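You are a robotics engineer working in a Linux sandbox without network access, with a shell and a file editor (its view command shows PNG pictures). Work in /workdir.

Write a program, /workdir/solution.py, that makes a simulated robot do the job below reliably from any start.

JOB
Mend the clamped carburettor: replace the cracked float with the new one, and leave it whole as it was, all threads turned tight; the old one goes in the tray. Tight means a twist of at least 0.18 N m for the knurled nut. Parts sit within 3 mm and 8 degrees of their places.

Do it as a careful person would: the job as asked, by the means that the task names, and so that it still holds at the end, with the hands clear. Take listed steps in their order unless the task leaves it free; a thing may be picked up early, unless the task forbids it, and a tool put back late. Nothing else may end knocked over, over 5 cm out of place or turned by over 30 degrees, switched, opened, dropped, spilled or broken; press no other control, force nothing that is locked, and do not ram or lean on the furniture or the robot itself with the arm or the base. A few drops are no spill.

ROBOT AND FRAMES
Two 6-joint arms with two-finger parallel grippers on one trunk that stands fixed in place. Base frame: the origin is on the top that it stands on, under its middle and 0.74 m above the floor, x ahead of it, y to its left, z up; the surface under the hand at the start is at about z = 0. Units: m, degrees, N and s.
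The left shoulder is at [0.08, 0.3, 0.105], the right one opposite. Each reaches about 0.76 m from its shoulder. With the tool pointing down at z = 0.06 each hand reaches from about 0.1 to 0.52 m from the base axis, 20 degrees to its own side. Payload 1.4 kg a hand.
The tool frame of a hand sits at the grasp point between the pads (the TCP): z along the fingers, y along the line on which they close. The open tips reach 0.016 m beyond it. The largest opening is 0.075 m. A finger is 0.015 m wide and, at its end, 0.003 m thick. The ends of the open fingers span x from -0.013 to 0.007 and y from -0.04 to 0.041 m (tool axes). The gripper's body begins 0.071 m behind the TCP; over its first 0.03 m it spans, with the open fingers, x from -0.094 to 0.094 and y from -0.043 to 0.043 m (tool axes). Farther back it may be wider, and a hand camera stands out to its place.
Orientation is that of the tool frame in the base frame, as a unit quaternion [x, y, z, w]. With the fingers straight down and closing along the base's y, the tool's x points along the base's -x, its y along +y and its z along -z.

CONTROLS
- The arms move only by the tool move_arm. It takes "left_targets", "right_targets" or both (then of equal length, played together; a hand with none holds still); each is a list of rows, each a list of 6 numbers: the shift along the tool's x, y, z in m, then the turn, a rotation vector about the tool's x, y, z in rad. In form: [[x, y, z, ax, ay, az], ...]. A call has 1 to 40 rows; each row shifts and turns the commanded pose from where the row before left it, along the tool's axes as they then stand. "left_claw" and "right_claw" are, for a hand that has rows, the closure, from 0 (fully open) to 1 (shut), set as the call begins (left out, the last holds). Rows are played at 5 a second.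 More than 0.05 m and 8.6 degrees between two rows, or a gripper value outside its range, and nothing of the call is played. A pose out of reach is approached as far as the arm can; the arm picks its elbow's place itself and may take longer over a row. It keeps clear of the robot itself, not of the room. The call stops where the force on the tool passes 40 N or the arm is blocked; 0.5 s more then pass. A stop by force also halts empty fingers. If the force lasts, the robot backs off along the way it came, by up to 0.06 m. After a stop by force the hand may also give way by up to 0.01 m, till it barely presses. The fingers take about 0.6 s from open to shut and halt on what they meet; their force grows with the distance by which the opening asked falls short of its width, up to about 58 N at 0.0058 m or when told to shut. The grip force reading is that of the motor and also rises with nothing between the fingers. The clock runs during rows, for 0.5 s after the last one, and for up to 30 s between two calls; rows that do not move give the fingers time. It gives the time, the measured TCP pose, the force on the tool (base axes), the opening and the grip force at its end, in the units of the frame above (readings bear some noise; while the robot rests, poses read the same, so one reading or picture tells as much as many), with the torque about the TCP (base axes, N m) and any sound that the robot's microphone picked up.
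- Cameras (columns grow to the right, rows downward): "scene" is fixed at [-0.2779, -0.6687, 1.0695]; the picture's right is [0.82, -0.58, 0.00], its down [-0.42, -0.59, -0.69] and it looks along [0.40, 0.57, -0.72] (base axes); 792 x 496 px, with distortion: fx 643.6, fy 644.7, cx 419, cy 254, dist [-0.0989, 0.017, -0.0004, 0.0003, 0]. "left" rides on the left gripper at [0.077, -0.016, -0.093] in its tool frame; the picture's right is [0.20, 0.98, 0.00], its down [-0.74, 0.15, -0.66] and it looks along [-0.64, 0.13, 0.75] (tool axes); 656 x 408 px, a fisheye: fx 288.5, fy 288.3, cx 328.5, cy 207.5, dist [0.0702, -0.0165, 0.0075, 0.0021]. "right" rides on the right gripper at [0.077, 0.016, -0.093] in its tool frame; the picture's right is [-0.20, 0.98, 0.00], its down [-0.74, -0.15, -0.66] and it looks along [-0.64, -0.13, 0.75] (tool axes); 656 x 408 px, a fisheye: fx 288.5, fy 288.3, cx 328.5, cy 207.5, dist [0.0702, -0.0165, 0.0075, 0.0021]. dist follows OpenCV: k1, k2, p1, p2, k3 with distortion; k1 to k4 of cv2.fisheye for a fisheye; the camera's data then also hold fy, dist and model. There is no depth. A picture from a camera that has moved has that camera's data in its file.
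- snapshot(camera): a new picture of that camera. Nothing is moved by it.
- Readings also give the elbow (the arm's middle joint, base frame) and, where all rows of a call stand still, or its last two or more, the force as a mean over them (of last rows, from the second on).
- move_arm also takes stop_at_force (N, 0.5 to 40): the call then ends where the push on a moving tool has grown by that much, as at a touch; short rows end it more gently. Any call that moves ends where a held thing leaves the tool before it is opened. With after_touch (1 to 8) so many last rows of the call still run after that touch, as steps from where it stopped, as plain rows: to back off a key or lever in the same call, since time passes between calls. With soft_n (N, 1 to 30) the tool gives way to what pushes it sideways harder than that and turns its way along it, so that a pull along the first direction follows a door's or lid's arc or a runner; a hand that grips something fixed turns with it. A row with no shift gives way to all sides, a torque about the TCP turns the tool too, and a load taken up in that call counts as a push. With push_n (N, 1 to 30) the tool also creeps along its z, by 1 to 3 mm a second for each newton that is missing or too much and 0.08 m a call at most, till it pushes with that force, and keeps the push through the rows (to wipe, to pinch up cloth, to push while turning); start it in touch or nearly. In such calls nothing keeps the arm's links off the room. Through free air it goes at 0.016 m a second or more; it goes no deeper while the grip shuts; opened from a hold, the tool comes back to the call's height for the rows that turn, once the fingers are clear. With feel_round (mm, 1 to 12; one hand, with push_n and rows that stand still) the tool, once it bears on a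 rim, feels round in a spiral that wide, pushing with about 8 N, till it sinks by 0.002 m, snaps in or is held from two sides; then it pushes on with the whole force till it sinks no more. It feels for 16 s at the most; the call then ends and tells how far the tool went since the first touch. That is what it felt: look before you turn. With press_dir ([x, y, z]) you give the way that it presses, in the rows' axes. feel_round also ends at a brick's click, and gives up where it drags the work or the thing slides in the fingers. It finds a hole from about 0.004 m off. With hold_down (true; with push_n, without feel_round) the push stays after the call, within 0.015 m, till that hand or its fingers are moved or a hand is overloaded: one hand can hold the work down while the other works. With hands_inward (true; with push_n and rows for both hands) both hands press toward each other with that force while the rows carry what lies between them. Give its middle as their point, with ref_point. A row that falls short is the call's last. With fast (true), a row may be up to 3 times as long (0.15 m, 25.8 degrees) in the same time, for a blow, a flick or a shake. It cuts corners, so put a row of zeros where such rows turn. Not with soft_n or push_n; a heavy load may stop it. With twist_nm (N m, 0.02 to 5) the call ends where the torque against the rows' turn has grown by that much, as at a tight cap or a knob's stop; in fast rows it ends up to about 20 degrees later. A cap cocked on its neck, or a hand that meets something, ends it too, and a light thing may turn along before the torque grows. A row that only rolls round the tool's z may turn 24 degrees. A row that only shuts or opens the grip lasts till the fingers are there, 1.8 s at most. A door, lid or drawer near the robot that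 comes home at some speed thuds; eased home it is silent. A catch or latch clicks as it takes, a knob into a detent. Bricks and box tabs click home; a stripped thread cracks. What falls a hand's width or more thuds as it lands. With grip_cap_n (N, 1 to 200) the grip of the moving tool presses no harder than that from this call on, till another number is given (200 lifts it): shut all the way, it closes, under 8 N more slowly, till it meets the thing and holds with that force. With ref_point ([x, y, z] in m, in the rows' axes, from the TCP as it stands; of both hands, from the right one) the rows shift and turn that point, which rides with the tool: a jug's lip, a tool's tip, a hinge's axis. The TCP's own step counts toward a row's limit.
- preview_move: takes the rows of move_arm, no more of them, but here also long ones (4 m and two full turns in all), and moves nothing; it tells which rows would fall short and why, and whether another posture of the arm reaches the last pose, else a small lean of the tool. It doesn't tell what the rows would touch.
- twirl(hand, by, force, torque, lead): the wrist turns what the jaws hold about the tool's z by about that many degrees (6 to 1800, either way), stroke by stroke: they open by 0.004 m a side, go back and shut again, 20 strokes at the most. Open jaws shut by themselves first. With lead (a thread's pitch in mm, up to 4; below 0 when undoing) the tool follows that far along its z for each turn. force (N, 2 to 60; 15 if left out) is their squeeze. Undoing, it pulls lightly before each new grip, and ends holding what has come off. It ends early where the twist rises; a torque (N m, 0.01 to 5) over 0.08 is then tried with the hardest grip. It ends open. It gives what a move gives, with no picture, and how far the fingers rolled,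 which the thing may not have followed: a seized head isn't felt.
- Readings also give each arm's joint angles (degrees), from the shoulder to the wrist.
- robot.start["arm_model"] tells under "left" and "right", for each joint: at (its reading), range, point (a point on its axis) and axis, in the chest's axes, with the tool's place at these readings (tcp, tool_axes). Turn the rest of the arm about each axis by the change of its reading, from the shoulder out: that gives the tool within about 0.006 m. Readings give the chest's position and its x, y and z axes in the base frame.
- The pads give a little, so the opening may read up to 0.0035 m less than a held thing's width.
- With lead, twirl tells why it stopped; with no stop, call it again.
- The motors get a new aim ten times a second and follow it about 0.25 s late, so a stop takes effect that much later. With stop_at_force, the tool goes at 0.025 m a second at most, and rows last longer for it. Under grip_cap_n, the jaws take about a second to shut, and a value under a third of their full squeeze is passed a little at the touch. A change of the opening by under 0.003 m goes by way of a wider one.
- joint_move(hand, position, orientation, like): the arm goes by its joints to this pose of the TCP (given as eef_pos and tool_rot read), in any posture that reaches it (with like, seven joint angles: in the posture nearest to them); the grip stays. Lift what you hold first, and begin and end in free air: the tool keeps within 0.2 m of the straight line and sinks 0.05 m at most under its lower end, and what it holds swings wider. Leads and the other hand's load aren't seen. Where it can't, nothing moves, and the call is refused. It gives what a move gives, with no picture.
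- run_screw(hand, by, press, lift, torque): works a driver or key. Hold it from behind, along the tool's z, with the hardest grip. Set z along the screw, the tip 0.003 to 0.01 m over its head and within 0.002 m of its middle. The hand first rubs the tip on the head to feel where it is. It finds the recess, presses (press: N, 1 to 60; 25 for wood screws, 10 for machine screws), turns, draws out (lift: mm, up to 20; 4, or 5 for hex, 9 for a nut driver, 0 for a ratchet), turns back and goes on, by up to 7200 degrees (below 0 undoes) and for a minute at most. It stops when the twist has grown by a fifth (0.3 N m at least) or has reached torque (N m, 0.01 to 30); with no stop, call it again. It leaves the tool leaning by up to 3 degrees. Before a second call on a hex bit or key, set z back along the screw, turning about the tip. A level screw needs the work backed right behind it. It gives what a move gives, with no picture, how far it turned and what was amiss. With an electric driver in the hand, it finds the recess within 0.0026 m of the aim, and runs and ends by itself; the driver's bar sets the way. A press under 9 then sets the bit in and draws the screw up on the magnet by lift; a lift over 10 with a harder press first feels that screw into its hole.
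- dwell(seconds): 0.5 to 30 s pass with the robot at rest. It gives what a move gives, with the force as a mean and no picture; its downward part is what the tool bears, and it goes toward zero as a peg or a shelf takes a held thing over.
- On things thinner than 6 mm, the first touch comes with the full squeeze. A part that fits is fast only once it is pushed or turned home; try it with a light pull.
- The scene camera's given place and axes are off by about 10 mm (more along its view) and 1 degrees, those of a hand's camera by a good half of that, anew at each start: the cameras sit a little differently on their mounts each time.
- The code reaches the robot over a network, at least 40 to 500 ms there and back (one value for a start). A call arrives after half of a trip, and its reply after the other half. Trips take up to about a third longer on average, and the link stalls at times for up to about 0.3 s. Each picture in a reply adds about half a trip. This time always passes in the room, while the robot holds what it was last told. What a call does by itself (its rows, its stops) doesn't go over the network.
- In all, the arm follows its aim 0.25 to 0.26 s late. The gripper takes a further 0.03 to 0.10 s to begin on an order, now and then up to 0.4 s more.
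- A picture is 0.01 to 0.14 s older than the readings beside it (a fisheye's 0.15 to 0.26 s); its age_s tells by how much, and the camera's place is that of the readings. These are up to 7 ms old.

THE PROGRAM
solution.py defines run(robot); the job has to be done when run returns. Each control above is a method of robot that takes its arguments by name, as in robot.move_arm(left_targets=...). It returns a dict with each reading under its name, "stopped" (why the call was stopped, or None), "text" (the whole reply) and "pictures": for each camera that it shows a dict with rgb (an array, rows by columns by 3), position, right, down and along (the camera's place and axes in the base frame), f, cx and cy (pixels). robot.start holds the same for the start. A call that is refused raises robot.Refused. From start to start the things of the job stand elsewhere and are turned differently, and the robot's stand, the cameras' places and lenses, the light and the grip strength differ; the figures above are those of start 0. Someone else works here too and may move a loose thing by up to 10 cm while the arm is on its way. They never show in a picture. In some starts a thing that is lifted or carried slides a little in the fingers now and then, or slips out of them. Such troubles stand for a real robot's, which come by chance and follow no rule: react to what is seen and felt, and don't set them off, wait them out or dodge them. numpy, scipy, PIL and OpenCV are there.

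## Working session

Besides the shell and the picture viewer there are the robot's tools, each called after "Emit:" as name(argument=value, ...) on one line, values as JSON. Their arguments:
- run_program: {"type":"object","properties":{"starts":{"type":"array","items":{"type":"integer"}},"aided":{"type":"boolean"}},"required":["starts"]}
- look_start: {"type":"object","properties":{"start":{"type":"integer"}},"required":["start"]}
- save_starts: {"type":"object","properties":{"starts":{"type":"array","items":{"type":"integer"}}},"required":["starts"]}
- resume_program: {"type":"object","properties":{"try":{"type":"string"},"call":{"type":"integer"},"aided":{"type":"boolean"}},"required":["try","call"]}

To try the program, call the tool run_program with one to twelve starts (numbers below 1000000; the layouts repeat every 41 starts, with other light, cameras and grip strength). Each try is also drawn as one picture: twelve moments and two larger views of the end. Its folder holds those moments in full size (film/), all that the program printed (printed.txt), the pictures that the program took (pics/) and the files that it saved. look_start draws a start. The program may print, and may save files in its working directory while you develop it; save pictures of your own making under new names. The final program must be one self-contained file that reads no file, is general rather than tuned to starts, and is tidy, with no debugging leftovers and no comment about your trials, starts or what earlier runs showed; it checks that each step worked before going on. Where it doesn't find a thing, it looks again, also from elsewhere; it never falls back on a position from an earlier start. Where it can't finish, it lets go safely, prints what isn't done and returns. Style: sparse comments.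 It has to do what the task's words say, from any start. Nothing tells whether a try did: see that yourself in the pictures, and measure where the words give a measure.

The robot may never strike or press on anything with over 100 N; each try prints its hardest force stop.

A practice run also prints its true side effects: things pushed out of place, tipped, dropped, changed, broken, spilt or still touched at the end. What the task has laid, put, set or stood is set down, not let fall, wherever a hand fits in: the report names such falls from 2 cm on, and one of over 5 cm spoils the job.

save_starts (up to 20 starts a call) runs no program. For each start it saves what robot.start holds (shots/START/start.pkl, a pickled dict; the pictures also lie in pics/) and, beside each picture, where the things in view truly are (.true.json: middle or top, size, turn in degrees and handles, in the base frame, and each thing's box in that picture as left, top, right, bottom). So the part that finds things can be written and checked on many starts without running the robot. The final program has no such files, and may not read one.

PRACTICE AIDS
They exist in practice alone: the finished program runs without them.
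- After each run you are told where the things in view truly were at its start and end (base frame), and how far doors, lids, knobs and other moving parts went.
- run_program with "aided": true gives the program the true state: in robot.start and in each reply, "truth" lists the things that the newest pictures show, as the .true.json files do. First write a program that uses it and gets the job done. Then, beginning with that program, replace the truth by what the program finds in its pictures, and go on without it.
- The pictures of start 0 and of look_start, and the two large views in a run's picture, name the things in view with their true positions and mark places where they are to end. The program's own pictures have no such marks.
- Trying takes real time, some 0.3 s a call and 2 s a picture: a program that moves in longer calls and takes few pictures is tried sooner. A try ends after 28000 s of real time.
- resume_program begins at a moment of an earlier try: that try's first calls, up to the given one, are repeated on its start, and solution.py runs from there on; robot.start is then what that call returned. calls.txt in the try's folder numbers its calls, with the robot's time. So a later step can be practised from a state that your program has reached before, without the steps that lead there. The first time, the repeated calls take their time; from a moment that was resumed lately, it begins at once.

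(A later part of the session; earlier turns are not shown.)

View /workdir/pics/a.png

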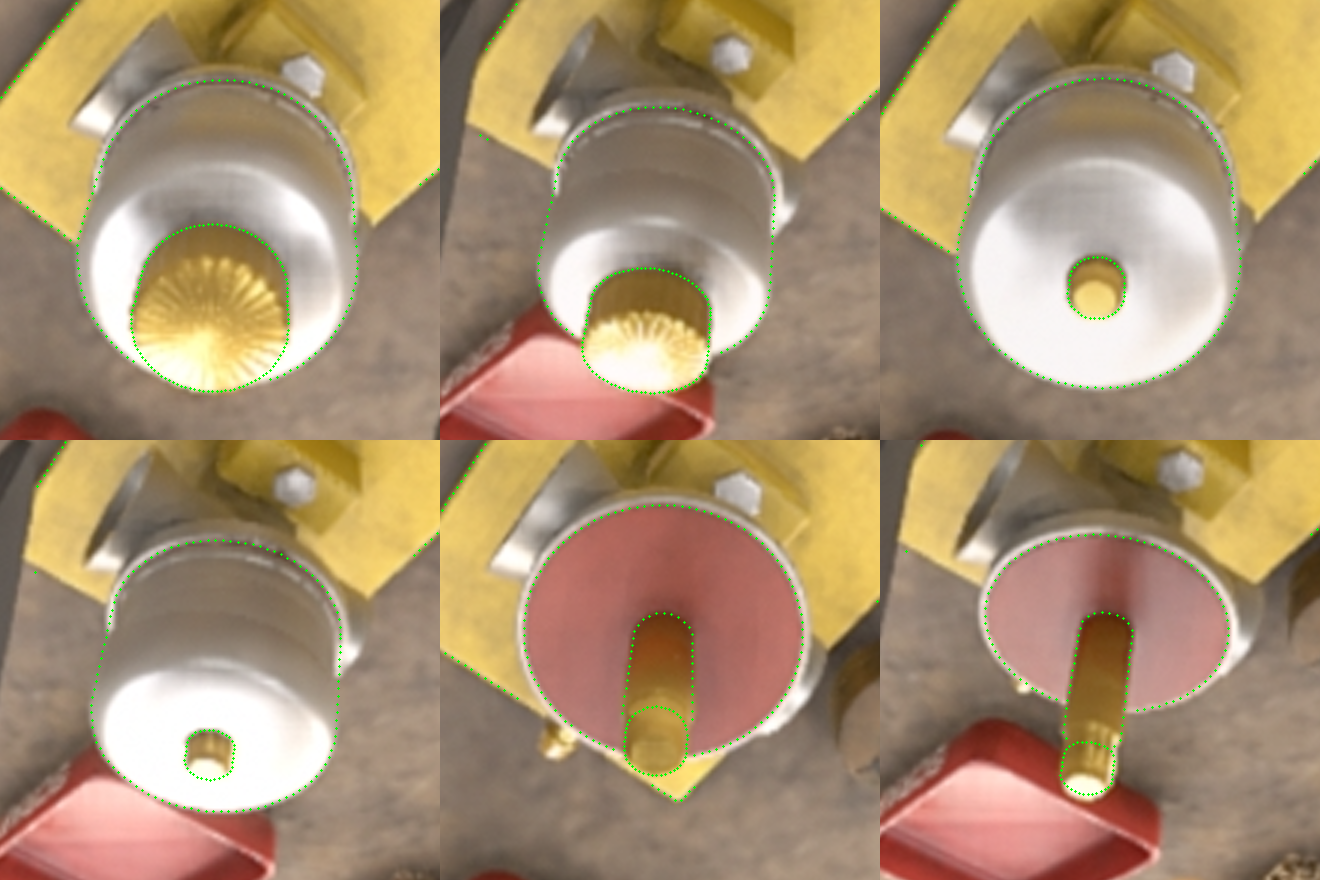

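```bash
cd /workdir; ls; ls src dev runs; wc -l src/* dev/*.py; cat src/a_geometry.py src/b_view.py src/c_models.py
```

```text
dev
pics
runs
shots
solution.py
src
start0
summ.py
dev:
__pycache__
an2.py
an3.py
core.py
dev1.py
dims.py
e2.py
e3.py
fing.pkl
fing2.pkl
fingers.py
fingers2.py
kin0.py
mont.py
shapes0.py
state.pkl
state2.pkl
vis0.py

runs:
002_start1
005_start0
006_start0
007_start0
008_start0
009_start0
010_start0

src:
a_geometry.py
b_view.py
c_models.py
   98 src/a_geometry.py
  167 src/b_view.py
   38 src/c_models.py
    2 dev/an2.py
   14 dev/an3.py
   17 dev/core.py
   65 dev/dev1.py
   62 dev/dims.py
   15 dev/e2.py
   19 dev/e3.py
   89 dev/fingers.py
   62 dev/fingers2.py
   77 dev/kin0.py
   11 dev/mont.py
   80 dev/shapes0.py
   44 dev/vis0.py
  860 total
"""Replace the float of the clamped carburettor.

Each hand camera is calibrated against its own fingers, and the arm's joint offsets against
the carburettor. Parts are located by fitting their outlines to the pictures.
"""
import cv2
import numpy as np
from scipy.spatial.transform import Rotation

MM = 0.001
DEG = np.pi / 180
UP = np.array([0.0, 0.0, 1.0])


class GiveUp(Exception):
    """The job cannot be carried on."""


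# ---------------------------------------------------------------- geometry

def pose(R=None, p=(0, 0, 0)):
    T = np.eye(4)
    if R is not None:
        T[:3, :3] = R
    T[:3, 3] = p
    return T


def inv(T):
    return pose(T[:3, :3].T, -T[:3, :3].T @ T[:3, 3])


def rot(v):
    return cv2.Rodrigues(np.array(v, float))[0]


def rotvec(R):
    return Rotation.from_matrix(R).as_rotvec()


def apply(T, P):
    return np.asarray(P) @ T[:3, :3].T + T[:3, 3]


def nudge(T, x):
    return T @ pose(rot(x[3:]), x[:3])


def difference(A, B):
    D = inv(A) @ B
    return np.r_[D[:3, 3], rotvec(D[:3, :3])]


def shifted(T, d):
    return pose(T[:3, :3], T[:3, 3] + d)


def upright(xy, z=0.0, yaw=0.0):
    return pose(rot(UP * yaw), [xy[0], xy[1], z])


def down(xy, z, yaw):
    """Tool pose with the fingers straight down and the camera looking along yaw."""
    return upright(xy, z, yaw) @ np.diag([-1.0, 1.0, -1.0, 1.0])


def heading(T):
    return np.arctan2(-T[0, 1], T[1, 1])


def wrap(a):
    return (a + np.pi) % (2 * np.pi) - np.pi


def unit(v):
    return v / (np.linalg.norm(v, axis=-1, keepdims=True) + 1e-12)


def dist(a, b):
    return float(np.hypot(a[0] - b[0], a[1] - b[1]))


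def line(A, B, step, turn=7 * DEG):
    v, d = rotvec(A[:3, :3].T @ B[:3, :3]), B[:3, 3] - A[:3, 3]
    n = int(max(1, np.ceil(np.linalg.norm(d) / step), np.ceil(np.linalg.norm(v) / turn)))
    return [pose(A[:3, :3] @ rot(v * k / n), A[:3, 3] + d * k / n) for k in range(1, n + 1)]


def lathe(*profile):
    """Points of a solid of revolution, from (radius, height) pairs in mm."""
    a = np.linspace(0, 2 * np.pi, 72, endpoint=False)
    return np.vstack([np.c_[r * np.cos(a), r * np.sin(a), np.full(len(a), z)] for r, z in profile]) * MM


def box(length, width, bottom, top):
    return np.array([(x * length / 2, y * width / 2, z)
                     for x in (-1, 1) for y in (-1, 1) for z in (bottom, top)]) * MM


# ---------------------------------------------------------------- pictures

def sample(image, uv):
    uv = np.asarray(uv, np.float32)
    return cv2.remap(image, uv[..., 0], uv[..., 1], cv2.INTER_LINEAR, borderMode=cv2.BORDER_REPLICATE)


class View:
    """A picture with its lens, its place (T) and a few colour channels."""

    def __init__(self, picture):
        rgb = np.asarray(picture['rgb'])[..., :3].astype(np.float32)
        self.size = np.array(rgb.shape[1::-1])
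        self.f = np.array([picture['f'], picture.get('fy', picture['f'])])
        self.centre = np.array([picture['cx'], picture['cy']])
        self.k = np.array(picture.get('dist', np.zeros(5)), float)
        self.fisheye = picture.get('model') == 'fisheye'
        axes = np.array([picture['right'], picture['down'], picture['along']]).T
        self.T = pose(Rotation.from_matrix(axes).as_matrix(), picture['position'])
        self.rgb = rgb
        r, g, b = np.moveaxis(rgb, 2, 0)
        self.channels = {'colour': rgb * 0.6, 'yellow': (r + g) / 2 - b, 'red': r - g, 'light': (r + g + b) / 3,
                         'dark': -60 * np.log(np.maximum(1.3 * r - 0.3 * b, 0) + 25)}
        self.hidden = np.zeros(rgb.shape[:2], np.uint8)

    def project(self, P):
        P, k = np.asarray(P, float), self.k
        if self.fisheye:
            r = np.hypot(P[..., 0], P[..., 1]) + 1e-12
            t = np.minimum(np.arctan2(r, P[..., 2]), 1.6)
            u = t * t
            xy = P[..., :2] * (t * (1 + u * (k[0] + u * (k[1] + u * (k[2] + u * k[3])))) / r)[..., None]
        else:
            depth = np.maximum(P[..., 2], 1e-3)
            x, y = P[..., 0] / depth, P[..., 1] / depth
            u = np.minimum(x * x + y * y, 2.0)
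            g = 1 + u * (k[0] + u * (k[1] + u * k[4]))
            xy = np.stack([x * g + 2 * k[2] * x * y + k[3] * (u + 2 * x * x),
                           y * g + k[2] * (u + 2 * y * y) + 2 * k[3] * x * y], -1)
        return np.clip(xy * self.f + self.centre, -4000, 4000)

    def pixels(self, T, P):
        return self.project(apply(T, P))

    def rays(self, uv):
        uv = np.asarray(uv, float).reshape(-1, 1, 2)
        K = np.array([[self.f[0], 0, self.centre[0]], [0, self.f[1], self.centre[1]], [0, 0, 1]])
        undistort = cv2.fisheye.undistortPoints if self.fisheye else cv2.undistortPoints
        xy = undistort(uv, K, self.k).reshape(-1, 2)
        return unit(np.c_[xy, np.ones(len(xy))])

    def shows(self, uv, mask=None):
        mask = self.hidden if mask is None else mask
        ij = np.round(uv).astype(int)
        inside = ((ij > 3) & (ij < self.size - 4)).all(-1)
        if self.fisheye:
            inside &= np.linalg.norm((uv - self.centre) / self.f, axis=-1) < 1.15
        ij = np.clip(ij, 0, self.size - 1)
        return inside & (mask[ij[..., 1], ij[..., 0]] == 0)

    def corners(self, T, solid):
        C = apply(T, solid)
        flat = C[:, :2] / np.maximum(C[:, 2:], 5 * MM)
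        return solid[cv2.convexHull((flat * 1000).astype(np.float32), returnPoints=False)[:, 0]]

    def trace(self, T, corners, step=2.5, closed=True):
        """Evenly spaced points along a polyline, with their normals in the picture."""
        if closed:
            corners = np.vstack([corners, corners[:1]])
        s = np.r_[0, np.cumsum(np.linalg.norm(np.diff(self.pixels(T, corners), axis=0), axis=1))]
        u = np.arange(min(step, s[-1]) / 2, s[-1] + 1e-9, step)
        before, P, after = (np.stack([np.interp(u + o, s, c) for c in corners.T], 1) for o in (-1, 0, 1))
        t = unit(self.pixels(T, after) - self.pixels(T, before))
        return P, np.c_[t[:, 1], -t[:, 0]]

    def outline(self, T, solid, step=2.5):
        return self.trace(T, self.corners(T, solid), step)

    def cover(self, mask, T, solid, grow=2):
        polygon = [np.round(self.pixels(T, self.outline(T, solid, 4)[0])).astype(np.int32)]
        cv2.fillPoly(mask, polygon, 1)
        if grow:
            cv2.polylines(mask, polygon, True, 1, 2 * grow)
        return mask

    def edges(self, channel, uv, normal, reach):
        """Offset and strength of the best edge along each normal; one-valued channels must fall outward."""
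        d = np.arange(-reach - 2, reach + 2.01, 0.5)
        across = normal[:, ::-1] * [1, -1]
        along = uv[:, None] + normal[:, None] * d[:, None]
        profile = sum(sample(self.channels[channel], along + across[:, None] * o) for o in (-1, 0, 1)) / 3
        g, d = profile[:, :-3] - profile[:, 3:], (d[:-3] + d[3:]) / 2
        g = np.linalg.norm(g, axis=2) if g.ndim == 3 else np.maximum(g, 0)
        peak = (g[:, 1:-1] >= g[:, :-2]) & (g[:, 1:-1] > g[:, 2:])
        score = np.sqrt(g[:, 1:-1]) * peak * np.exp(-0.5 * (d[1:-1] / (0.9 * reach)) ** 2)
        rows, i = np.arange(len(uv)), score.argmax(1) + 1
        left, mid, right = g[rows, i - 1], g[rows, i], g[rows, i + 1]
        offset = d[i] + 0.25 * (left - right) / np.minimum(left - 2 * mid + right, -1e-6)
        found = score.max(1) > 0
        return np.where(found, offset, 0), np.where(found, mid, 0)

    def response(self, channel, uv, normal):
        """Edge strength across the normals at any array of pixels, on a blurred picture."""
        key = channel + ' blurred'
        if key not in self.channels:
            self.channels[key] = cv2.GaussianBlur(self.channels[channel], (0, 0), 1.2)
        g = sample(self.channels[key], uv - 1.5 * normal) - sample(self.channels[key], uv + 1.5 * normal)
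        return np.clip(np.linalg.norm(g, axis=2) if g.ndim == 3 else g, 0, 20) / 20


class Fit:
    """Pose (T, in the camera's frame) at which a model's edges lie on those of a picture."""

    def __init__(self, view, model, guess, spread, search=0, reaches=(6, 4, 3, 2, 2)):
        self.view, self.model, self.T = view, model, guess
        self.support, self.shares, self.count, self.information = 0.0, [], 0, np.zeros((6, 6))
        prior = 1 / np.asarray(spread) ** 2
        if search:
            self.slide(search)
        for reach in reaches:
            edges = self.visible()
            if sum(len(e[0]) for e in edges) < 12:
                return
            self.refine(edges, guess, prior, reach)

    def visible(self):
        edges = []
        for P, normal, channel, mask in self.model(self.view, self.T):
            keep = self.view.shows(self.view.pixels(self.T, P), mask)
            edges.append((P[keep], normal[keep], channel))
        return edges

    def slide(self, radius):
        steps = np.arange(-radius, radius + 0.1, 1.5)
        shifts = np.stack(np.meshgrid(steps, steps), -1).reshape(-1, 1, 2)
        edges = [(self.view.pixels(self.T, P), n, c) for P, n, c in self.visible() if len(P)]
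        if not edges:
            return
        score = sum(self.view.response(c, uv + shifts, n).sum(1) for uv, n, c in edges)
        score *= 1 - 0.15 * (shifts[:, 0] ** 2).sum(1) / radius ** 2
        middle = np.vstack([e[0] for e in edges]).mean(0)
        before, after = self.view.rays([middle, middle + shifts[score.argmax(), 0]])
        self.T = pose(rot(np.cross(before, after))) @ self.T

    def refine(self, edges, guess, prior, reach):
        view = self.view
        found = [view.edges(c, view.pixels(self.T, P), n, reach) for P, n, c in edges if len(P)]
        offset, strength = (np.concatenate(a) for a in zip(*found))
        P, normal = np.vstack([e[0] for e in edges]), np.vstack([e[1] for e in edges])
        target = view.pixels(self.T, P) + normal * offset[:, None]

        def miss(T):
            return ((view.pixels(T, P) - target) * normal).sum(1)

        for _ in range(3):
            r = miss(self.T)
            J = np.array([miss(nudge(self.T, e * 1e-5)) - r for e in np.eye(6)]) / 1e-5
            weight = np.clip(strength / 12, 0, 1) / (1 + (r / (0.25 * reach)) ** 2)
            self.information = J * weight @ J.T
            pull = J * weight @ r + prior * difference(guess, self.T)
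            self.T = nudge(self.T, -np.linalg.solve(self.information + np.diag(prior), pull))
        hit = (np.abs(miss(self.T)) < 0.8) & (strength > 4)
        groups = np.split(hit, np.cumsum([len(e[0]) for e in edges])[:-1])
        self.shares = [g.mean() if len(g) else 0.0 for g in groups]
        self.support, self.count = hit.mean(), len(hit)


# ---------------------------------------------------------------- shapes

# A finger's silhouette in mm: along the tool's x, outward from the pad, along the tool's z.
FINGER_BACK = np.array([(6.8, 1.8, 14), (6.7, 2.7, 10), (6.9, 4.3, 0), (7, 5.3, -6), (7.2, 6.2, -12),
                        (7.6, 10.8, -24), (8, 16.3, -38), (7.1, 22.8, -52)]) * MM
FINGER_PAD = np.array([(-49.5, 0.6, -42), (-41.8, 0.8, -29), (-31.7, 0.3, -17), (-23.6, -0.1, -7),
                       (-17.5, -0.4, 1), (-11.3, -0.4, 8), (-7.3, -0.3, 13)]) * MM
FINGER_TIP = np.array([(5.8, 0.4, 16), (5.8, 2, 16)]) * MM
FINGER_ROOT = np.array([(8, 26, -70), (8, 0, -70), (-75, 0, -70), (-75, 20, -70)]) * MM
RAIL = np.array([(0.8, -25, -69.4), (0.8, -7, -69.4)]) * MM
TIP = 0.016
OPEN = 0.075


def finger(points, side, width):
    return points * [1, side, 1] + [0, side * width / 2, 0]


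def gripper_model(width, far):
    """Edges of both fingers; far is the side (+1 or -1 along y) of the one farther from the camera."""
    def model(view, T):
        lines = [(finger(FINGER_BACK, s, width), s, 3) for s in (-1, 1)]
        lines += [(finger(FINGER_TIP, s, width), s, 0.6) for s in (-1, 1)]
        lines += [(finger(FINGER_PAD, s, width), s, 3) for s in (-1, 1) if s == far or width > 0.06]
        if width > 0.07:
            lines.append((finger(RAIL, far, 0), far, 5))
        return [(*view.trace(T, P[::s], step, closed=False), 'dark', None) for P, s, step in lines]
    return model


def cover_fingers(view, T, width):
    solid = np.vstack([FINGER_BACK, FINGER_BACK * [1, 0, 1], FINGER_PAD, FINGER_TIP, FINGER_ROOT])
    for side in (-1, 1):
        for piece in (solid[:, 2] > -0.013, solid[:, 2] < -0.005):
            view.cover(view.hidden, T, finger(solid[piece], side, width))
    view.cover(view.hidden, T, box(16, 130, -100, -63))
```

```bash
cd /workdir; cat dev/kin0.py dev/dev1.py dev/core.py dev/mont.py; cat solution.py
```

```text
import numpy as np, pickle
from scipy.spatial.transform import Rotation as Rot

def pose(R, p):
    T = np.eye(4); T[:3, :3] = R; T[:3, 3] = p
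    return T
def inv(T):
    return pose(T[:3, :3].T, -T[:3, :3].T @ T[:3, 3])
def rot(v):
    return Rot.from_rotvec(v).as_matrix()
def rotvec(R):
    return Rot.from_matrix(R).as_rotvec()
def down(yaw):
    return rot([0, 0, np.radians(yaw)]) @ np.diag([-1., 1, -1])
J = [0, 1, 3, 4, 5, 6]
class Kin:
    def __init__(s, start, side):
        m = start['arm_model'][side]
        off = np.array(start['chest position'])
        s.at = np.radians(m['at'])[J]; s.range = np.radians(m['range'])[J]
        s.pt = np.array(m['point'])[J] + off
        a = np.array(m['axis'])[J]; s.ax = a / np.linalg.norm(a, axis=1)[:, None]
        s.T0 = pose(Rot.from_matrix(np.array(m['tool_axes']).T).as_matrix(), np.array(m['tcp']) + off)
    def fk(s, q, jac=False):
        T = np.eye(4); A = []; P = []
        for i in range(6):
            A.append(T[:3, :3] @ s.ax[i]); P.append(T[:3, :3] @ s.pt[i] + T[:3, 3])
            R = rot(s.ax[i] * (q[i] - s.at[i])); T = T @ pose(R, s.pt[i] - R @ s.pt[i])
        T = T @ s.T0
        if jac:
            A = np.array(A); return T, np.vstack([np.cross(A, T[:3, 3] - np.array(P)).T, A.T])
        return T
    def ik(s, T, q):
        q = np.array(q, float)
        for _ in range(30):
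            F, Jm = s.fk(q, True)
            e = np.r_[T[:3, 3] - F[:3, 3], rotvec(T[:3, :3] @ F[:3, :3].T)]
            if np.abs(e).max() < 1e-7: break
            d = np.linalg.solve(Jm.T @ Jm + 1e-6 * np.eye(6), Jm.T @ e)
            q += d * min(1, 0.4 / np.abs(d).max())
        return q
def read(r, h):
    return pose(Rot.from_quat(r[h + '_tool_rot']).as_matrix(), r[h + '_eef_pos'])
def row(A, B):
    D = inv(A) @ B
    return [float(v) for v in np.r_[D[:3, 3], rotvec(D[:3, :3])]]
def line(A, B, step=0.03, turn=7):
    rv = rotvec(A[:3, :3].T @ B[:3, :3]); d = B[:3, 3] - A[:3, 3]
    n = int(max(1, np.ceil(np.linalg.norm(d) / step), np.ceil(np.degrees(np.linalg.norm(rv)) / turn)))
    return [pose(A[:3, :3] @ rot(rv * i / n), A[:3, 3] + d * i / n) for i in range(1, n + 1)]
class Arm0:
    def __init__(s, robot, h, log):
        s.robot, s.h, s.log = robot, h, log
        s.kin = Kin(robot.start, h) if 'arm_model' in robot.start else Kin(pickle.load(open('/workdir/shots/0/start.pkl', 'rb')), h)
        s.cmd = read(robot.start, h); s.r = robot.start
    def play(s, path, tag=None, claw=None, **kw):
        rows = []
        for T in path:
            rows.append(row(s.cmd, T)); s.cmd = T
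        if claw is not None: kw[s.h + '_claw'] = claw
        s.r = s.robot.move_arm(**{s.h + '_targets': rows}, **kw)
        s.log.append(dict(s.r, cmd=s.cmd, tag=tag, h=s.h))
        for k in s.r:
            if 'reach' in k: print(k, s.r[k])
        if s.r['stopped']: print('stopped', s.r['stopped'])
        return s.r
    def go(s, T, **kw):
        return s.play(line(s.cmd, T), **kw)
    @property
    def T(s): return read(s.r, s.h)
    @property
    def q(s): return np.radians(s.r[s.h + '_joint angles'])[J]
    def snap(s, cam=None, tag=None):
        s.robot.dwell(seconds=0.5)
        r = s.robot.snapshot(camera=cam or s.h)
        s.log.append(dict(s.r, pictures=r['pictures'], truth=r.get('truth'), cmd=s.cmd, tag=tag, h=s.h))
        return r['pictures'][cam or s.h]
import sys; sys.path.insert(0,'/workdir/dev')
from shapes0 import *
np.set_printoptions(precision=2,suppress=True,linewidth=160)
class Arm1(Arm0):
    def __init__(s,robot,h,log,W):
        super().__init__(robot,h,log)
        s.X,x=handeye([(View(robot.start['pictures'][h]),.075)],h); s.dq=np.zeros(6); s.W=W
        s.band=np.radians([[.6,.9,.9,1.2,1.2,1.2]]*2); s.lag=np.zeros(6)
    @property
    def qm(s): return s.kin.ik(s.T,s.q)
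    @property
    def true(s): return s.kin.fk(s.qm+s.dq)
    def toread(s,T): return s.kin.fk(s.kin.ik(T,s.qm+s.dq)-s.dq)
    def to(s,T,**kw): return s.go(s.toread(T),**kw)
    def settle(s,T,tol=0.0007,n=6):
        qs=s.kin.ik(T,s.qm+s.dq)-s.dq
        for i in range(n):
            q=s.qm; e=qs-q; err=s.kin.fk(qs)[:3,3]-s.T[:3,3]
            if np.linalg.norm(err)<tol and np.abs(e).max()<np.radians(.5): break
            act=np.abs(e)>np.radians([.08,.1,.1,.15,.15,.3]); sg=np.sign(e); b=np.where(sg>0,s.band[0],s.band[1])
            peak=qs+act*sg*b
            s.play([s.kin.fk(peak)]*4+[s.kin.fk(qs)],tag=('settle',qs,peak))
            e2=(qs-s.qm)*sg
            for j in range(6):
                if act[j]: s.band[int(sg[j]<0),j]=np.clip(b[j]+e2[j]*.8,0.002,0.04)
        print('settle',i,(s.kin.fk(qs)[:3,3]-s.T[:3,3])*1000,np.degrees(s.band).ravel())
    def see(s,tag,upd=True):
        v=View(s.snap(tag=tag))
        T,e,uv=fit_plate(v,inv(s.true@s.X)@s.W,s.X,s.r[s.h+'_width'])
        Tt=s.W@inv(T)@inv(s.X); dq=s.kin.ik(Tt,s.qm)-s.qm
        print('see',tag,'%.2f'%e,Tt[:3,3]*1000,np.degrees(dq))
        s.log[-1]['Tt']=Tt; s.log[-1]['X']=s.X
        if upd: s.dq=dq
    def call(s,name,**kw):
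        r=getattr(s.robot,name)(**kw); s.r=r; s.log.append(dict(r,cmd=s.cmd,tag=name,h=s.h))
        print(name,kw,[l for l in r['text'].split('\n') if not l.startswith(('left' if s.h=='right' else 'right','chest'))])
        return r
    def tell(s,*names):
        for t in s.robot.snapshot(camera='scene')['truth']:
            if any(n in t['name'] for n in names): print('   ',t)
    def track(s,poses,hold=1,**kw):
        q=s.qm; Q=[q]
        for T in poses: Q.append(s.kin.ik(T,Q[-1]+s.dq)-s.dq)
        Q=np.array(Q); V=np.diff(Q,axis=0); V=np.tanh(V/np.radians(.08))
        C=Q[1:]+np.where(V>0,s.band[0],s.band[1])*V
        path=[s.kin.fk(c) for c in C]; path+= [path[-1]]*hold+[s.kin.fk(Q[-1])]
        full=[]; last=s.cmd
        for T in path: full+=line(last,T,0.045,8.4); last=T
        r=s.play(full,**kw)
        s.err=(s.true[:3,3]-poses[-1][:3,3])*1000
        return r
    def glide(s,T,step=.02,turn=6,**kw): return s.track(line(s.true,T,step,turn),**kw)
    def info(s,tag):
        r=s.r;h=s.h
        print(tag,'t',r['time_s'],'true',s.true[:3,3]*1000,'j6',r[h+'_joint angles'][6],'F',r[h+'_ft_force'],'M',r[h+'_wrist_torque'],'w',r[h+'_width'],r[h+'_grip_force'],[ (k,v) for k,v in r.items() if 'sound' in k or 'heard' in k])
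    def grip(s,c,**kw): return s.play([s.cmd],claw=c,**kw)
def arc(c,y0,y1,z0,z1,step=6):
    n=int(np.ceil(abs(y1-y0)/step)) or 1
    return [pose(down(y0+(y1-y0)*i/n),[c[0],c[1],z0+(z1-z0)*i/n]) for i in range(1,n+1)]
def restore(robot,h,log,W,name):
    a=Arm1.__new__(Arm1); Arm0.__init__(a,robot,h,log); a.W=W
    a.__dict__.update(pickle.load(open(f'/workdir/dev/{name}.pkl','rb')))
    a.r=robot.dwell(seconds=.5)
    return a
def store(a,name): pickle.dump(dict(cmd=a.cmd,dq=a.dq,band=a.band,X=a.X),open(f'/workdir/dev/{name}.pkl','wb'))
import glob as _g
for _f in sorted(_g.glob('/workdir/src/[a-z]_*.py')): exec(compile(open(_f).read(),_f,'exec'))
import pickle, json
np.set_printoptions(precision=2,suppress=True,linewidth=170)
def dbg(*a): print(*a)
def read(r,h): return pose(Rotation.from_quat(r[h+'_tool_rot']).as_matrix(),r[h+'_eef_pos'])
def draw(v,items,sc=2,gamma=.8):
    im=cv2.resize((255*(v.rgb[:,:,::-1]/255.)**gamma).astype(np.uint8),None,fx=sc,fy=sc,interpolation=cv2.INTER_CUBIC)
    for uv,col in items:
        for u in uv: cv2.circle(im,tuple(np.round((u+.5)*sc-.5).astype(int)),1,col,-1)
    return im
def fitpts(f): return np.vstack([f.view.pixels(f.T,e[0]) for e in f.visible()])
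def around(im,uv,sc,half):
    c=((uv.min(0)+uv.max(0))/2*sc).astype(int); im=cv2.copyMakeBorder(im,half,half,half,half,0)
    c=np.clip(c,0,[im.shape[1]-2*half,im.shape[0]-2*half])
    return im[c[1]:c[1]+2*half,c[0]:c[0]+2*half].copy()
from mont import mont, pics
import sys,pickle,cv2,numpy as np
def mont(ims,cols,out='/workdir/pics/a.png'):
    while len(ims)%cols: ims.append(np.zeros_like(ims[0]))
    cv2.imwrite(out,np.vstack([np.hstack(ims[i:i+cols]) for i in range(0,len(ims),cols)]))
def pics(run):
    import glob
    L=pickle.load(open(glob.glob(f'/workdir/runs/{run}*/log.pkl')[0],'rb'))
    return [r for r in L if r.get('pictures')]
def crop(r,box=(200,20,460,280),sc=1.5):
    im=list(r['pictures'].values())[0]['rgb'][box[1]:box[3],box[0]:box[2],::-1]
    return cv2.resize(im,None,fx=sc,fy=sc,interpolation=cv2.INTER_CUBIC)
import sys; sys.path.insert(0,'/workdir/dev')
from dev1 import *
def run(robot):
    log=[]
    try: go(robot,log)
    finally: pickle.dump(log,open('log.pkl','wb'))
def go(robot,log):
    W=pose(rot([0,0,np.radians(-94)]),[.172,.03,0]); c=W[:3,3]
    a=restore(robot,'left',log,W,'state')
    a.band=np.radians([[.75,1.1,1,1.25,1.2,1.2]]*2)
    P=lambda y,z,o=(0,0): pose(down(y),[c[0]+o[0],c[1]+o[1],z])
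    def tour(tag,z=.145):
        for yaw,off,zz in ((-67,(0,0),z),(-10,(0,0),z),(-130,(0,0),z),(-67,(-.02,.06),z-.02),(-67,(0,0),z)):
            a.glide(P(yaw,zz,off)); a.see(tag,False)
    y0,y1=-147,13
    a.track(arc(c,-67,y0,.137,.137),claw=.4)
    z=.1255
    for k in range(5):
        a.glide(P(y0,z),step=.004); a.info('down')
        a.grip(1,grip_cap_n=25); a.play([a.cmd]*3)
        a.track(arc(c,y0,y1,z,z)); a.info('turned')
        zb=a.true[2,3]; base=a.cmd.copy()
        a.go(pose(base[:3,:3],base[:3,3]+[0,0,.012])); a.info('pull'); a.tell('nut')
        if a.true[2,3]-zb>.003: break
        a.go(base); a.grip(.45)
        a.track(arc(c,y1,y0,z+.004,z+.004))
        z+=.0004
    a.glide(P(y1,.145)); a.see('heldnut',False)
    a.track(arc(c,y1,-67,.145,.145)); a.see('heldnut',False)
    def park(xy,yaw,z,tag):
        a.glide(pose(down(yaw),[xy[0],xy[1],.15])); a.glide(pose(down(yaw),[xy[0],xy[1],z+.02])); a.snap(tag='held'+tag)
        a.track(line(a.true,pose(down(yaw),[xy[0],xy[1],z-.012]),.002),stop_at_force=5); a.info('parked'); a.tell(tag)
        a.cmd=a.T
        a.grip(0); a.snap(tag='table'+tag); a.glide(pose(down(yaw),[xy[0],xy[1],.07])); a.snap(tag='table'+tag); a.tell(tag)
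        a.glide(pose(down(yaw),[xy[0],xy[1],.15]))
    park((.27,.13),-40,.019,'nut')
    a.glide(P(-67,.15)); tour('cup')
    a.glide(P(-67,.135)); a.see('cup'); a.glide(P(-67,.093),step=.005); a.info('atcup')
    a.grip(1,grip_cap_n=25); a.play([a.cmd]*3); a.info('grip'); a.see('gripcup',False)
    a.glide(P(-67,.147),step=.004); a.info('lifted'); a.see('heldcup',False); a.tell('cup','float')
    park((.2,.2),-40,.027,'cup')
    a.glide(P(-67,.15)); tour('old')
    a.glide(P(-67,.135)); a.see('old'); a.glide(P(-67,.087),step=.005); a.info('atold')
    a.grip(1,grip_cap_n=15); a.play([a.cmd]*3); a.info('grip'); a.see('gripold',False)
    a.glide(P(-67,.14),step=.004); a.info('lifted'); a.see('heldold',False); a.tell('float')
    park((.28,0),-60,.021,'float')
    a.glide(P(-67,.15)); tour('bare')
    store(a,'state2')
```

```bash
cd /workdir; cat dev/dims.py dev/shapes0.py dev/fingers2.py
```

```text
from core import *
from scipy.optimize import least_squares
D=dict(pa=120,pb=100,pt=8,gr=26.5,r1=5.5,z1=96,r2=4,ch=1,cr=25.4,cl=26,cf=4,hr=5.2,nr=12.6,nb=.5,nt=1.5,nh=14.5,fr=20.5,ff=2,fh=7,nb2=0)
def shapes(D):
    g=lambda **k:None
    S={}
    S['plate']=box(D['pa'],D['pb'],0,D['pt']); S['gasket']=lathe((D['gr'],66))
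    S['stem']=lathe((D['r1'],66),(D['r1'],D['z1'])); S['stud']=lathe((D['r2'],100),(D['r2'],106-D['ch']),(D['r2']-D['ch'],106))
    fil=lambda r,z,f:[(r-f+f*np.cos(a),z-f+f*np.sin(a)) for a in np.linspace(0,np.pi/2,4)]
    S['cup']=lathe((D['cl'],66),(D['cl'],67),*fil(D['cr'],100,D['cf']))
    S['nut']=lathe((D['nr']-D['nb'],100),(D['nr'],100+D['nb']),(D['nr'],100+D['nh']-D['nt']),(D['nr']-D['nt'],100+D['nh']))
    return S
BODY=np.vstack([lathe((29,58),(29,68)),box(44,80,20,52)])
def carb(stage,S):
    def model(v,T):
        m=v.hidden.copy(); out=[]
        order={'full':[('nut','yellow'),('cup','colour')],'cup':[('stud','yellow'),('cup','colour')],'bare':[('stud','yellow'),('stem','yellow'),('gasket','red')]}[stage]
        for n,c in order:
            out.append((*v.outline(T,S[n],1.5 if n in('stud','nut') else 2.5),c,m.copy())); v.cover(m,T,S[n])
        v.cover(m,T,BODY); out.append((*v.outline(T,S['plate']),'yellow',m))
        return out
    return model
items=[]
for run in ('008','009','010'):
    for r in pics(run):
        if r['tag'] in('full','cup','bare') and 'Tt' in r:
            v=View(r['pictures']['left']); cover_fingers(v,inv(r['X']),r['left_width'])
            W=upright([.172,.03],0,-94*DEG); items.append([r['tag'],v,inv(r['Tt']@r['X'])@W,r])
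keys=['pt','gr','r1','z1','r2','ch','cr','cl','cf','nr','nb','nt','nh']; sig=np.array([1,2,1,3,1,.5,1,1,2,1,.5,1,.5])
D0=dict(D)
for it in range(6):
    S=shapes(D); H=np.diag(1/sig**2); b=-H@np.array([D[k]-D0[k] for k in keys])
    for item in items:
        tag,v,T,r=item
        f=Fit(v,carb(tag,S),T,[.01]*3+[.1]*3,reaches=(5,3,2) if it<2 else (2,2)); item[2]=T=f.T; item.append(f) if False else None; r['f']=f
        E=f.visible(); P=np.vstack([e[0] for e in E]); n=np.vstack([e[1] for e in E]); uv=v.pixels(T,P)
        o,g=(np.concatenate(a) for a in zip(*[v.edges(c,v.pixels(T,p),nn,4 if it<3 else 2) for p,nn,c in E if len(p)]))
        Jx=np.array([((v.pixels(nudge(T,e*1e-5),P)-uv)*n).sum(1)/1e-5 for e in np.eye(6)])
        Jp=[]
        for k in keys:
            S2=shapes({**D,k:D[k]+.2}); E2=carb(tag,S2)(v,T); E1=carb(tag,S)(v,T); col=[]
            for (p,nn,c),e1,e2 in zip(E,E1,E2):
                if not len(p): continue
                u=v.pixels(T,p); dd=[]
                for e in (e1,e2):
                    u2=v.pixels(T,e[0]); j=((u[:,None]-u2)**2).sum(2).argmin(1); dd.append(((u2[j]-u)*(nn+e[1][j])/2).sum(1))
                col.append((dd[1]-dd[0])/.2)
            Jp.append(np.concatenate(col))
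        Jp=np.array(Jp); w=np.clip(g/12,0,1)/(1+(o/(1.5 if it<3 else .6))**2)
        A=Jx*w@Jx.T; B=Jx*w@Jp.T
        H+=Jp*w@Jp.T-B.T@np.linalg.solve(A,B); b+=Jp*w@o-B.T@np.linalg.solve(A,Jx*w@o)
    for k,d in zip(keys,np.linalg.solve(H,b)): D[k]+=d
    print({k:round(float(D[k]),2) for k in keys})
print(np.sqrt(np.diag(np.linalg.inv(H))))
import kin0
K=kin0.Kin(pickle.load(open('../shots/0/start.pkl','rb')),'left')
ims=[]
for i,(tag,v,T,r) in enumerate(items):
    Tt=W@inv(T)@inv(r['X']); Tr=read(r,'left'); q=K.ik(Tr,np.radians(r['left_joint angles'])[kin0.J])
    print(tag,np.array(r['f'].shares),'j6 %4d'%np.degrees(q[5]),(Tt[:3,3]-Tr[:3,3])*1000,np.degrees(K.ik(Tt,q)-q))
    if i in (0,5,12,15,18,21): u=fitpts(r['f']); ims.append(around(draw(v,[(u,(0,255,0))],3),v.pixels(T,[[0,0,.075]]),3,220))
mont(ims,3)
from vis0 import *
import fingers, fingers2
from fingers import XX, SIG, meas, res, fit1, chan, geo
FSH=pickle.load(open('/workdir/dev/fing2.pkl','rb'))[0]
def handeye(views,h):
    it=[(v,w) for v,w in views]
    for v,w in it: v.ch=chan(v)
    x=fit1(it,h,FSH)
    for reach in (10,8,6,4,3,2,2):
        M=meas(it,h,FSH,x,reach)
        for _ in range(2):
            r=res(it,h,FSH,x,M); Jx=np.array([(res(it,h,FSH,x+e*.01,M)-r)/.01 for e in np.eye(6)]).T
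            W=1/(1+(r/(0.25*reach))**2)/0.7**2
            x=x+np.linalg.solve(Jx.T*W@Jx+np.diag(1/SIG**2),-Jx.T*W@r-x/SIG**2)
    return XX(h,x),x
A=np.linspace(0,2*np.pi,96,endpoint=False)
def lathe(prof):
    return np.vstack([np.c_[r*np.cos(A),r*np.sin(A),np.full(len(A),z)] for r,z in prof])/1000
def box(a,b,z0,z1):
    return np.array([(x*a/2,y*b/2,z) for x in (-1,1) for y in (-1,1) for z in (z0,z1)])/1000
def hull(v,T,V,step=3):
    C=apply(T,V); xy=C[:,:2]/C[:,2:]
    i=cv2.convexHull((xy*1000).astype(np.float32),returnPoints=False)[:,0]; i=np.r_[i,i[0]]
    s=np.r_[0,np.cumsum(np.linalg.norm(np.diff(v.project(C[i]),axis=0),axis=1))]
    u=np.arange(step/2,s[-1],step)
    at=lambda u:np.stack([np.interp(u,s,V[i,k],period=None) for k in range(3)],1)
    P=at(u); t=v.project(apply(T,at((u+1)%s[-1])))-v.project(apply(T,at((u-1)%s[-1]))); t/=np.linalg.norm(t,axis=1)[:,None]+1e-9
    return P,np.c_[t[:,1],-t[:,0]]
def fill(v,uv,grow):
    m=np.zeros(v.rgb.shape[:2],np.uint8); q=np.round(uv).astype(np.int32)
    cv2.fillPoly(m,[q],1)
    if grow: cv2.polylines(m,[q],True,1,2*grow+1)
    return m
def at(m,uv):
    q=np.round(uv).astype(int); ins=(q[:,0]>3)&(q[:,1]>3)&(q[:,0]<m.shape[1]-4)&(q[:,1]<m.shape[0]-4)
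    return np.where(ins,m[np.clip(q[:,1],0,m.shape[0]-1),np.clip(q[:,0],0,m.shape[1]-1)],1)>0
def finger_mask(v,X,w):
    m=np.zeros(v.rgb.shape[:2],np.uint8)
    for s in (-1,1):
        V=np.vstack([FSH[0],FSH[1],FSH[2],FSH[0]*[1,0,1],[[.007,.025,-.07],[-.07,0,-.07],[.007,0,-.07]]])*[1,s,1]+[0,s*w/2,0]
        for sel in (V[:,2]>-0.013,V[:,2]<-0.005):
            P,_=hull(v,inv(X),V[sel]); m|=fill(v,v.project(apply(inv(X),P)),3)
    return m
def yellow(v):
    r,g,b=np.moveaxis(v.rgb,2,0)
    return ((r+g)/2-b).astype(np.float32)
def solve(v,T,P,n,tgt,w,scale,T0=None,sig=None):
    for _ in range(3):
        r=((v.project(apply(T,P))-tgt)*n).sum(1)
        Jm=np.array([(((v.project(apply(nudge(T,e*1e-5),P))-tgt)*n).sum(1)-r)/1e-5 for e in np.eye(6)]).T
        W=w/(1+(r/scale)**2)
        H=Jm.T*W@Jm+np.diag(1/np.array(sig)**2); D=inv(T0)@T
        b=-Jm.T*W@r-np.r_[D[:3,3],rotvec(D[:3,:3])]/np.array(sig)**2
        T=nudge(T,np.linalg.solve(H,b))
    return T,r,H
def shift_search(v,ch,uv,n,R=40):
    g=cv2.GaussianBlur(ch,(0,0),2); G=np.dstack([cv2.Sobel(g,-1,1,0),cv2.Sobel(g,-1,0,1)])/8
    S=np.array([(x,y) for x in range(-R,R+1,2) for y in range(-R,R+1,2)],float)
    sc=np.clip(-(sample(G,uv[None]+S[:,None])*n).sum(2),0,4).mean(1)
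    return S[sc.argmax()],sc.max()
def turn_cam(v,T,uv,sh):
    a,b=v.rays([uv,uv+sh]); return pose(rot(np.cross(a,b)),[0,0,0])@T
PLATE=box(120,100,0,8)
BODY=np.vstack([lathe([(30,58),(30,68)]),box(50,76,20,55)])
def fit_plate(v,T,X,w,extra=None,search=True):
    Y=yellow(v); fm=finger_mask(v,X,w); T0=T
    for k,reach in enumerate((12,12,8,6,4,3,2,2)):
        m=fm|fill(v,v.project(apply(T,hull(v,T,np.vstack([BODY,lathe([(26,100),(13,115)])]))[0])),3)
        if extra is not None: m=m|extra
        P,n=hull(v,T,PLATE); uv=v.project(apply(T,P)); ok=~at(m,uv); P,n,uv=P[ok],n[ok],uv[ok]
        if k==0 and search:
            sh,_=shift_search(v,Y,uv,n); T=turn_cam(v,T,uv.mean(0),sh); continue
        d,g=find_edges(Y,uv,n,reach)
        T,r,H=solve(v,T,P,n,uv+n*d[:,None],np.clip(g/10,0,1),reach*.25,T0,[.02]*3+[.1]*3)
    return T,np.median(np.abs(r)),uv
def draw(v,items,sc=2,gamma=.8):
    im=cv2.resize((255*(v.rgb[:,:,::-1]/255.)**gamma).astype(np.uint8),None,fx=sc,fy=sc,interpolation=cv2.INTER_CUBIC)
    for uv,col in items:
        for u in uv: cv2.circle(im,tuple(np.round((u+.5)*sc-.5).astype(int)),1,col,-1)
    return im
import fingers
from fingers import *
# finger coordinates: x, outward from the pad face, z
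Z_O=np.array([14,10,0,-6,-12,-24,-38,-52.]); Z_I=np.array([13,8,1,-7,-17,-29,-42.])
def shp(p):
    O=np.c_[7+p[8:16],np.array([2.6,3,4.1,4.8,6.1,10.4,16,22.3])+p[:8],Z_O]
    I=np.c_[np.array([-6,-10,-17,-23,-31,-40,-48.5])+p[16:23],p[23:30],Z_I]
    tip=np.array([[4+p[30],0.4,16+p[35]],[4+p[30],2.0,16+p[35]]])
    rail=np.array([[11.5+p[31],-25,-75+p[32]],[11.5+p[31],-7,-75+p[32]]])
    car=np.array([[7+p[33],-32,-64.3+p[34]],[7+p[33],-26,-64.3+p[34]]])
    heel=np.array([[7+p[36],23.3+p[37],-57],[7+p[36],23.3+p[37],-63]])
    return [a/1000 for a in (O,I,tip,rail,car,heel)]
def model(sh,w,h):
    O,I,tip,rail,car,heel=sh
    Ps,Ts,Ss=[],[],[]
    far=1 if h=='left' else -1
    def add(K,s,sg,n,o=None):
        P,T=poly(K*[1,s,1]+[0,s*w/2 if o is None else 0,0],n); Ps.append(P);Ts.append(T);Ss.append(np.full(len(P),s*sg))
    for s in (-1,1):
        add(O,s,1,4); add(tip,s,1,6); add(heel,s,1,5)
        if w>0.055 or (w>0.03 and s==far): add(I,s,-1,4)
    if w>0.07: add(rail,far,1,10,0); add(car,far,1,4)
    return np.vstack(Ps),np.vstack(Ts),np.concatenate(Ss)
fingers.model=model
if __name__=='__main__':
    sets=[]
    for s in range(60):
        st=pickle.load(open(f'../shots/{s}/start.pkl','rb'))
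        for h in ('left','right'):
            sets.append((h,[(View(st['pictures'][h]),0.075)]))
    L=pickle.load(open('../runs/007_start0/log.pkl','rb'))
    for r in L:
        if r['pictures'] and r['tag']: sets[r['h']=='right'][1].append((View(r['pictures'][r['h']]),0.075*(1-r['tag'])))
    for h,it in sets:
        for v,w in it: v.ch=chan(v); v.rgb=v.rgb.astype(np.uint8)
    NP=38
    p=np.zeros(NP); ps=np.r_[np.full(8,5),np.full(8,.7),np.full(7,8),np.full(7,.3),5,20,10,5,10,0.01,1,5]
    import sys; p[31]=float(sys.argv[1]); p[34]=float(sys.argv[2])
    xs=np.array([fit1(it,h,shp(p)) for h,it in sets])
    for reach in (10,10,8,8,6,6,4,4,3,3,2,2):
        Ms=[meas(it,h,shp(p),x,reach) for (h,it),x in zip(sets,xs)]
        for _ in range(2):
            H=np.diag(1/ps**2)*20; b=-H@p; blocks=[]; allr=[]
            for (h,it),x,M in zip(sets,xs,Ms):
                r=res(it,h,shp(p),x,M); allr.append(r)
                Jx=np.array([(res(it,h,shp(p),x+e*.01,M)-r)/.01 for e in np.eye(6)]).T
                Jp=np.array([(res(it,h,shp(p+e*.01),x,M)-r)/.01 for e in np.eye(NP)]).T
                W=1/(1+(r/(0.25*reach))**2)/0.7**2
                A=Jx.T*W@Jx+np.diag(1/SIG**2); B=Jx.T*W@Jp; gx=-Jx.T*W@r-x/SIG**2
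                H+=Jp.T*W@Jp-B.T@np.linalg.solve(A,B); b+=-Jp.T*W@r-B.T@np.linalg.solve(A,gx); blocks.append((A,B,gx))
            dp=np.linalg.solve(H,b); p+=dp
            for x,(A,B,gx) in zip(xs,blocks): x+=np.linalg.solve(A,gx-B@dp)
        print(reach,np.median(np.abs(np.concatenate(allr))).round(3),xs[::2].mean(0),xs[1::2].mean(0),xs.std(0),flush=True)
    for a in shp(p): print(a.T*1000)
    print(xs[:6]); print(np.sqrt(np.diag(np.linalg.inv(blocks[9][0]))).round(2).tolist())
    pickle.dump((shp(p),xs),open('fing2.pkl','wb'))
    ims=[]
    for k,i in ((0,0),(1,3),(5,0),(8,0)):
        h,it=sets[k]; v,w=it[i]; im=cv2.resize((255*(v.rgb[:,:,::-1]/255.)**.6).astype(np.uint8),None,fx=2,fy=2)
        for u in geo(v,XX(h,xs[k]),shp(p),w,h)[0]: cv2.circle(im,tuple(np.round(u*2+.5).astype(int)),1,(0,255,0),-1)
        ims.append(im[260:800,260:1080])
    cv2.imwrite('../pics/a.png',np.vstack([np.hstack(ims[i:i+2]) for i in (0,2)]))
```

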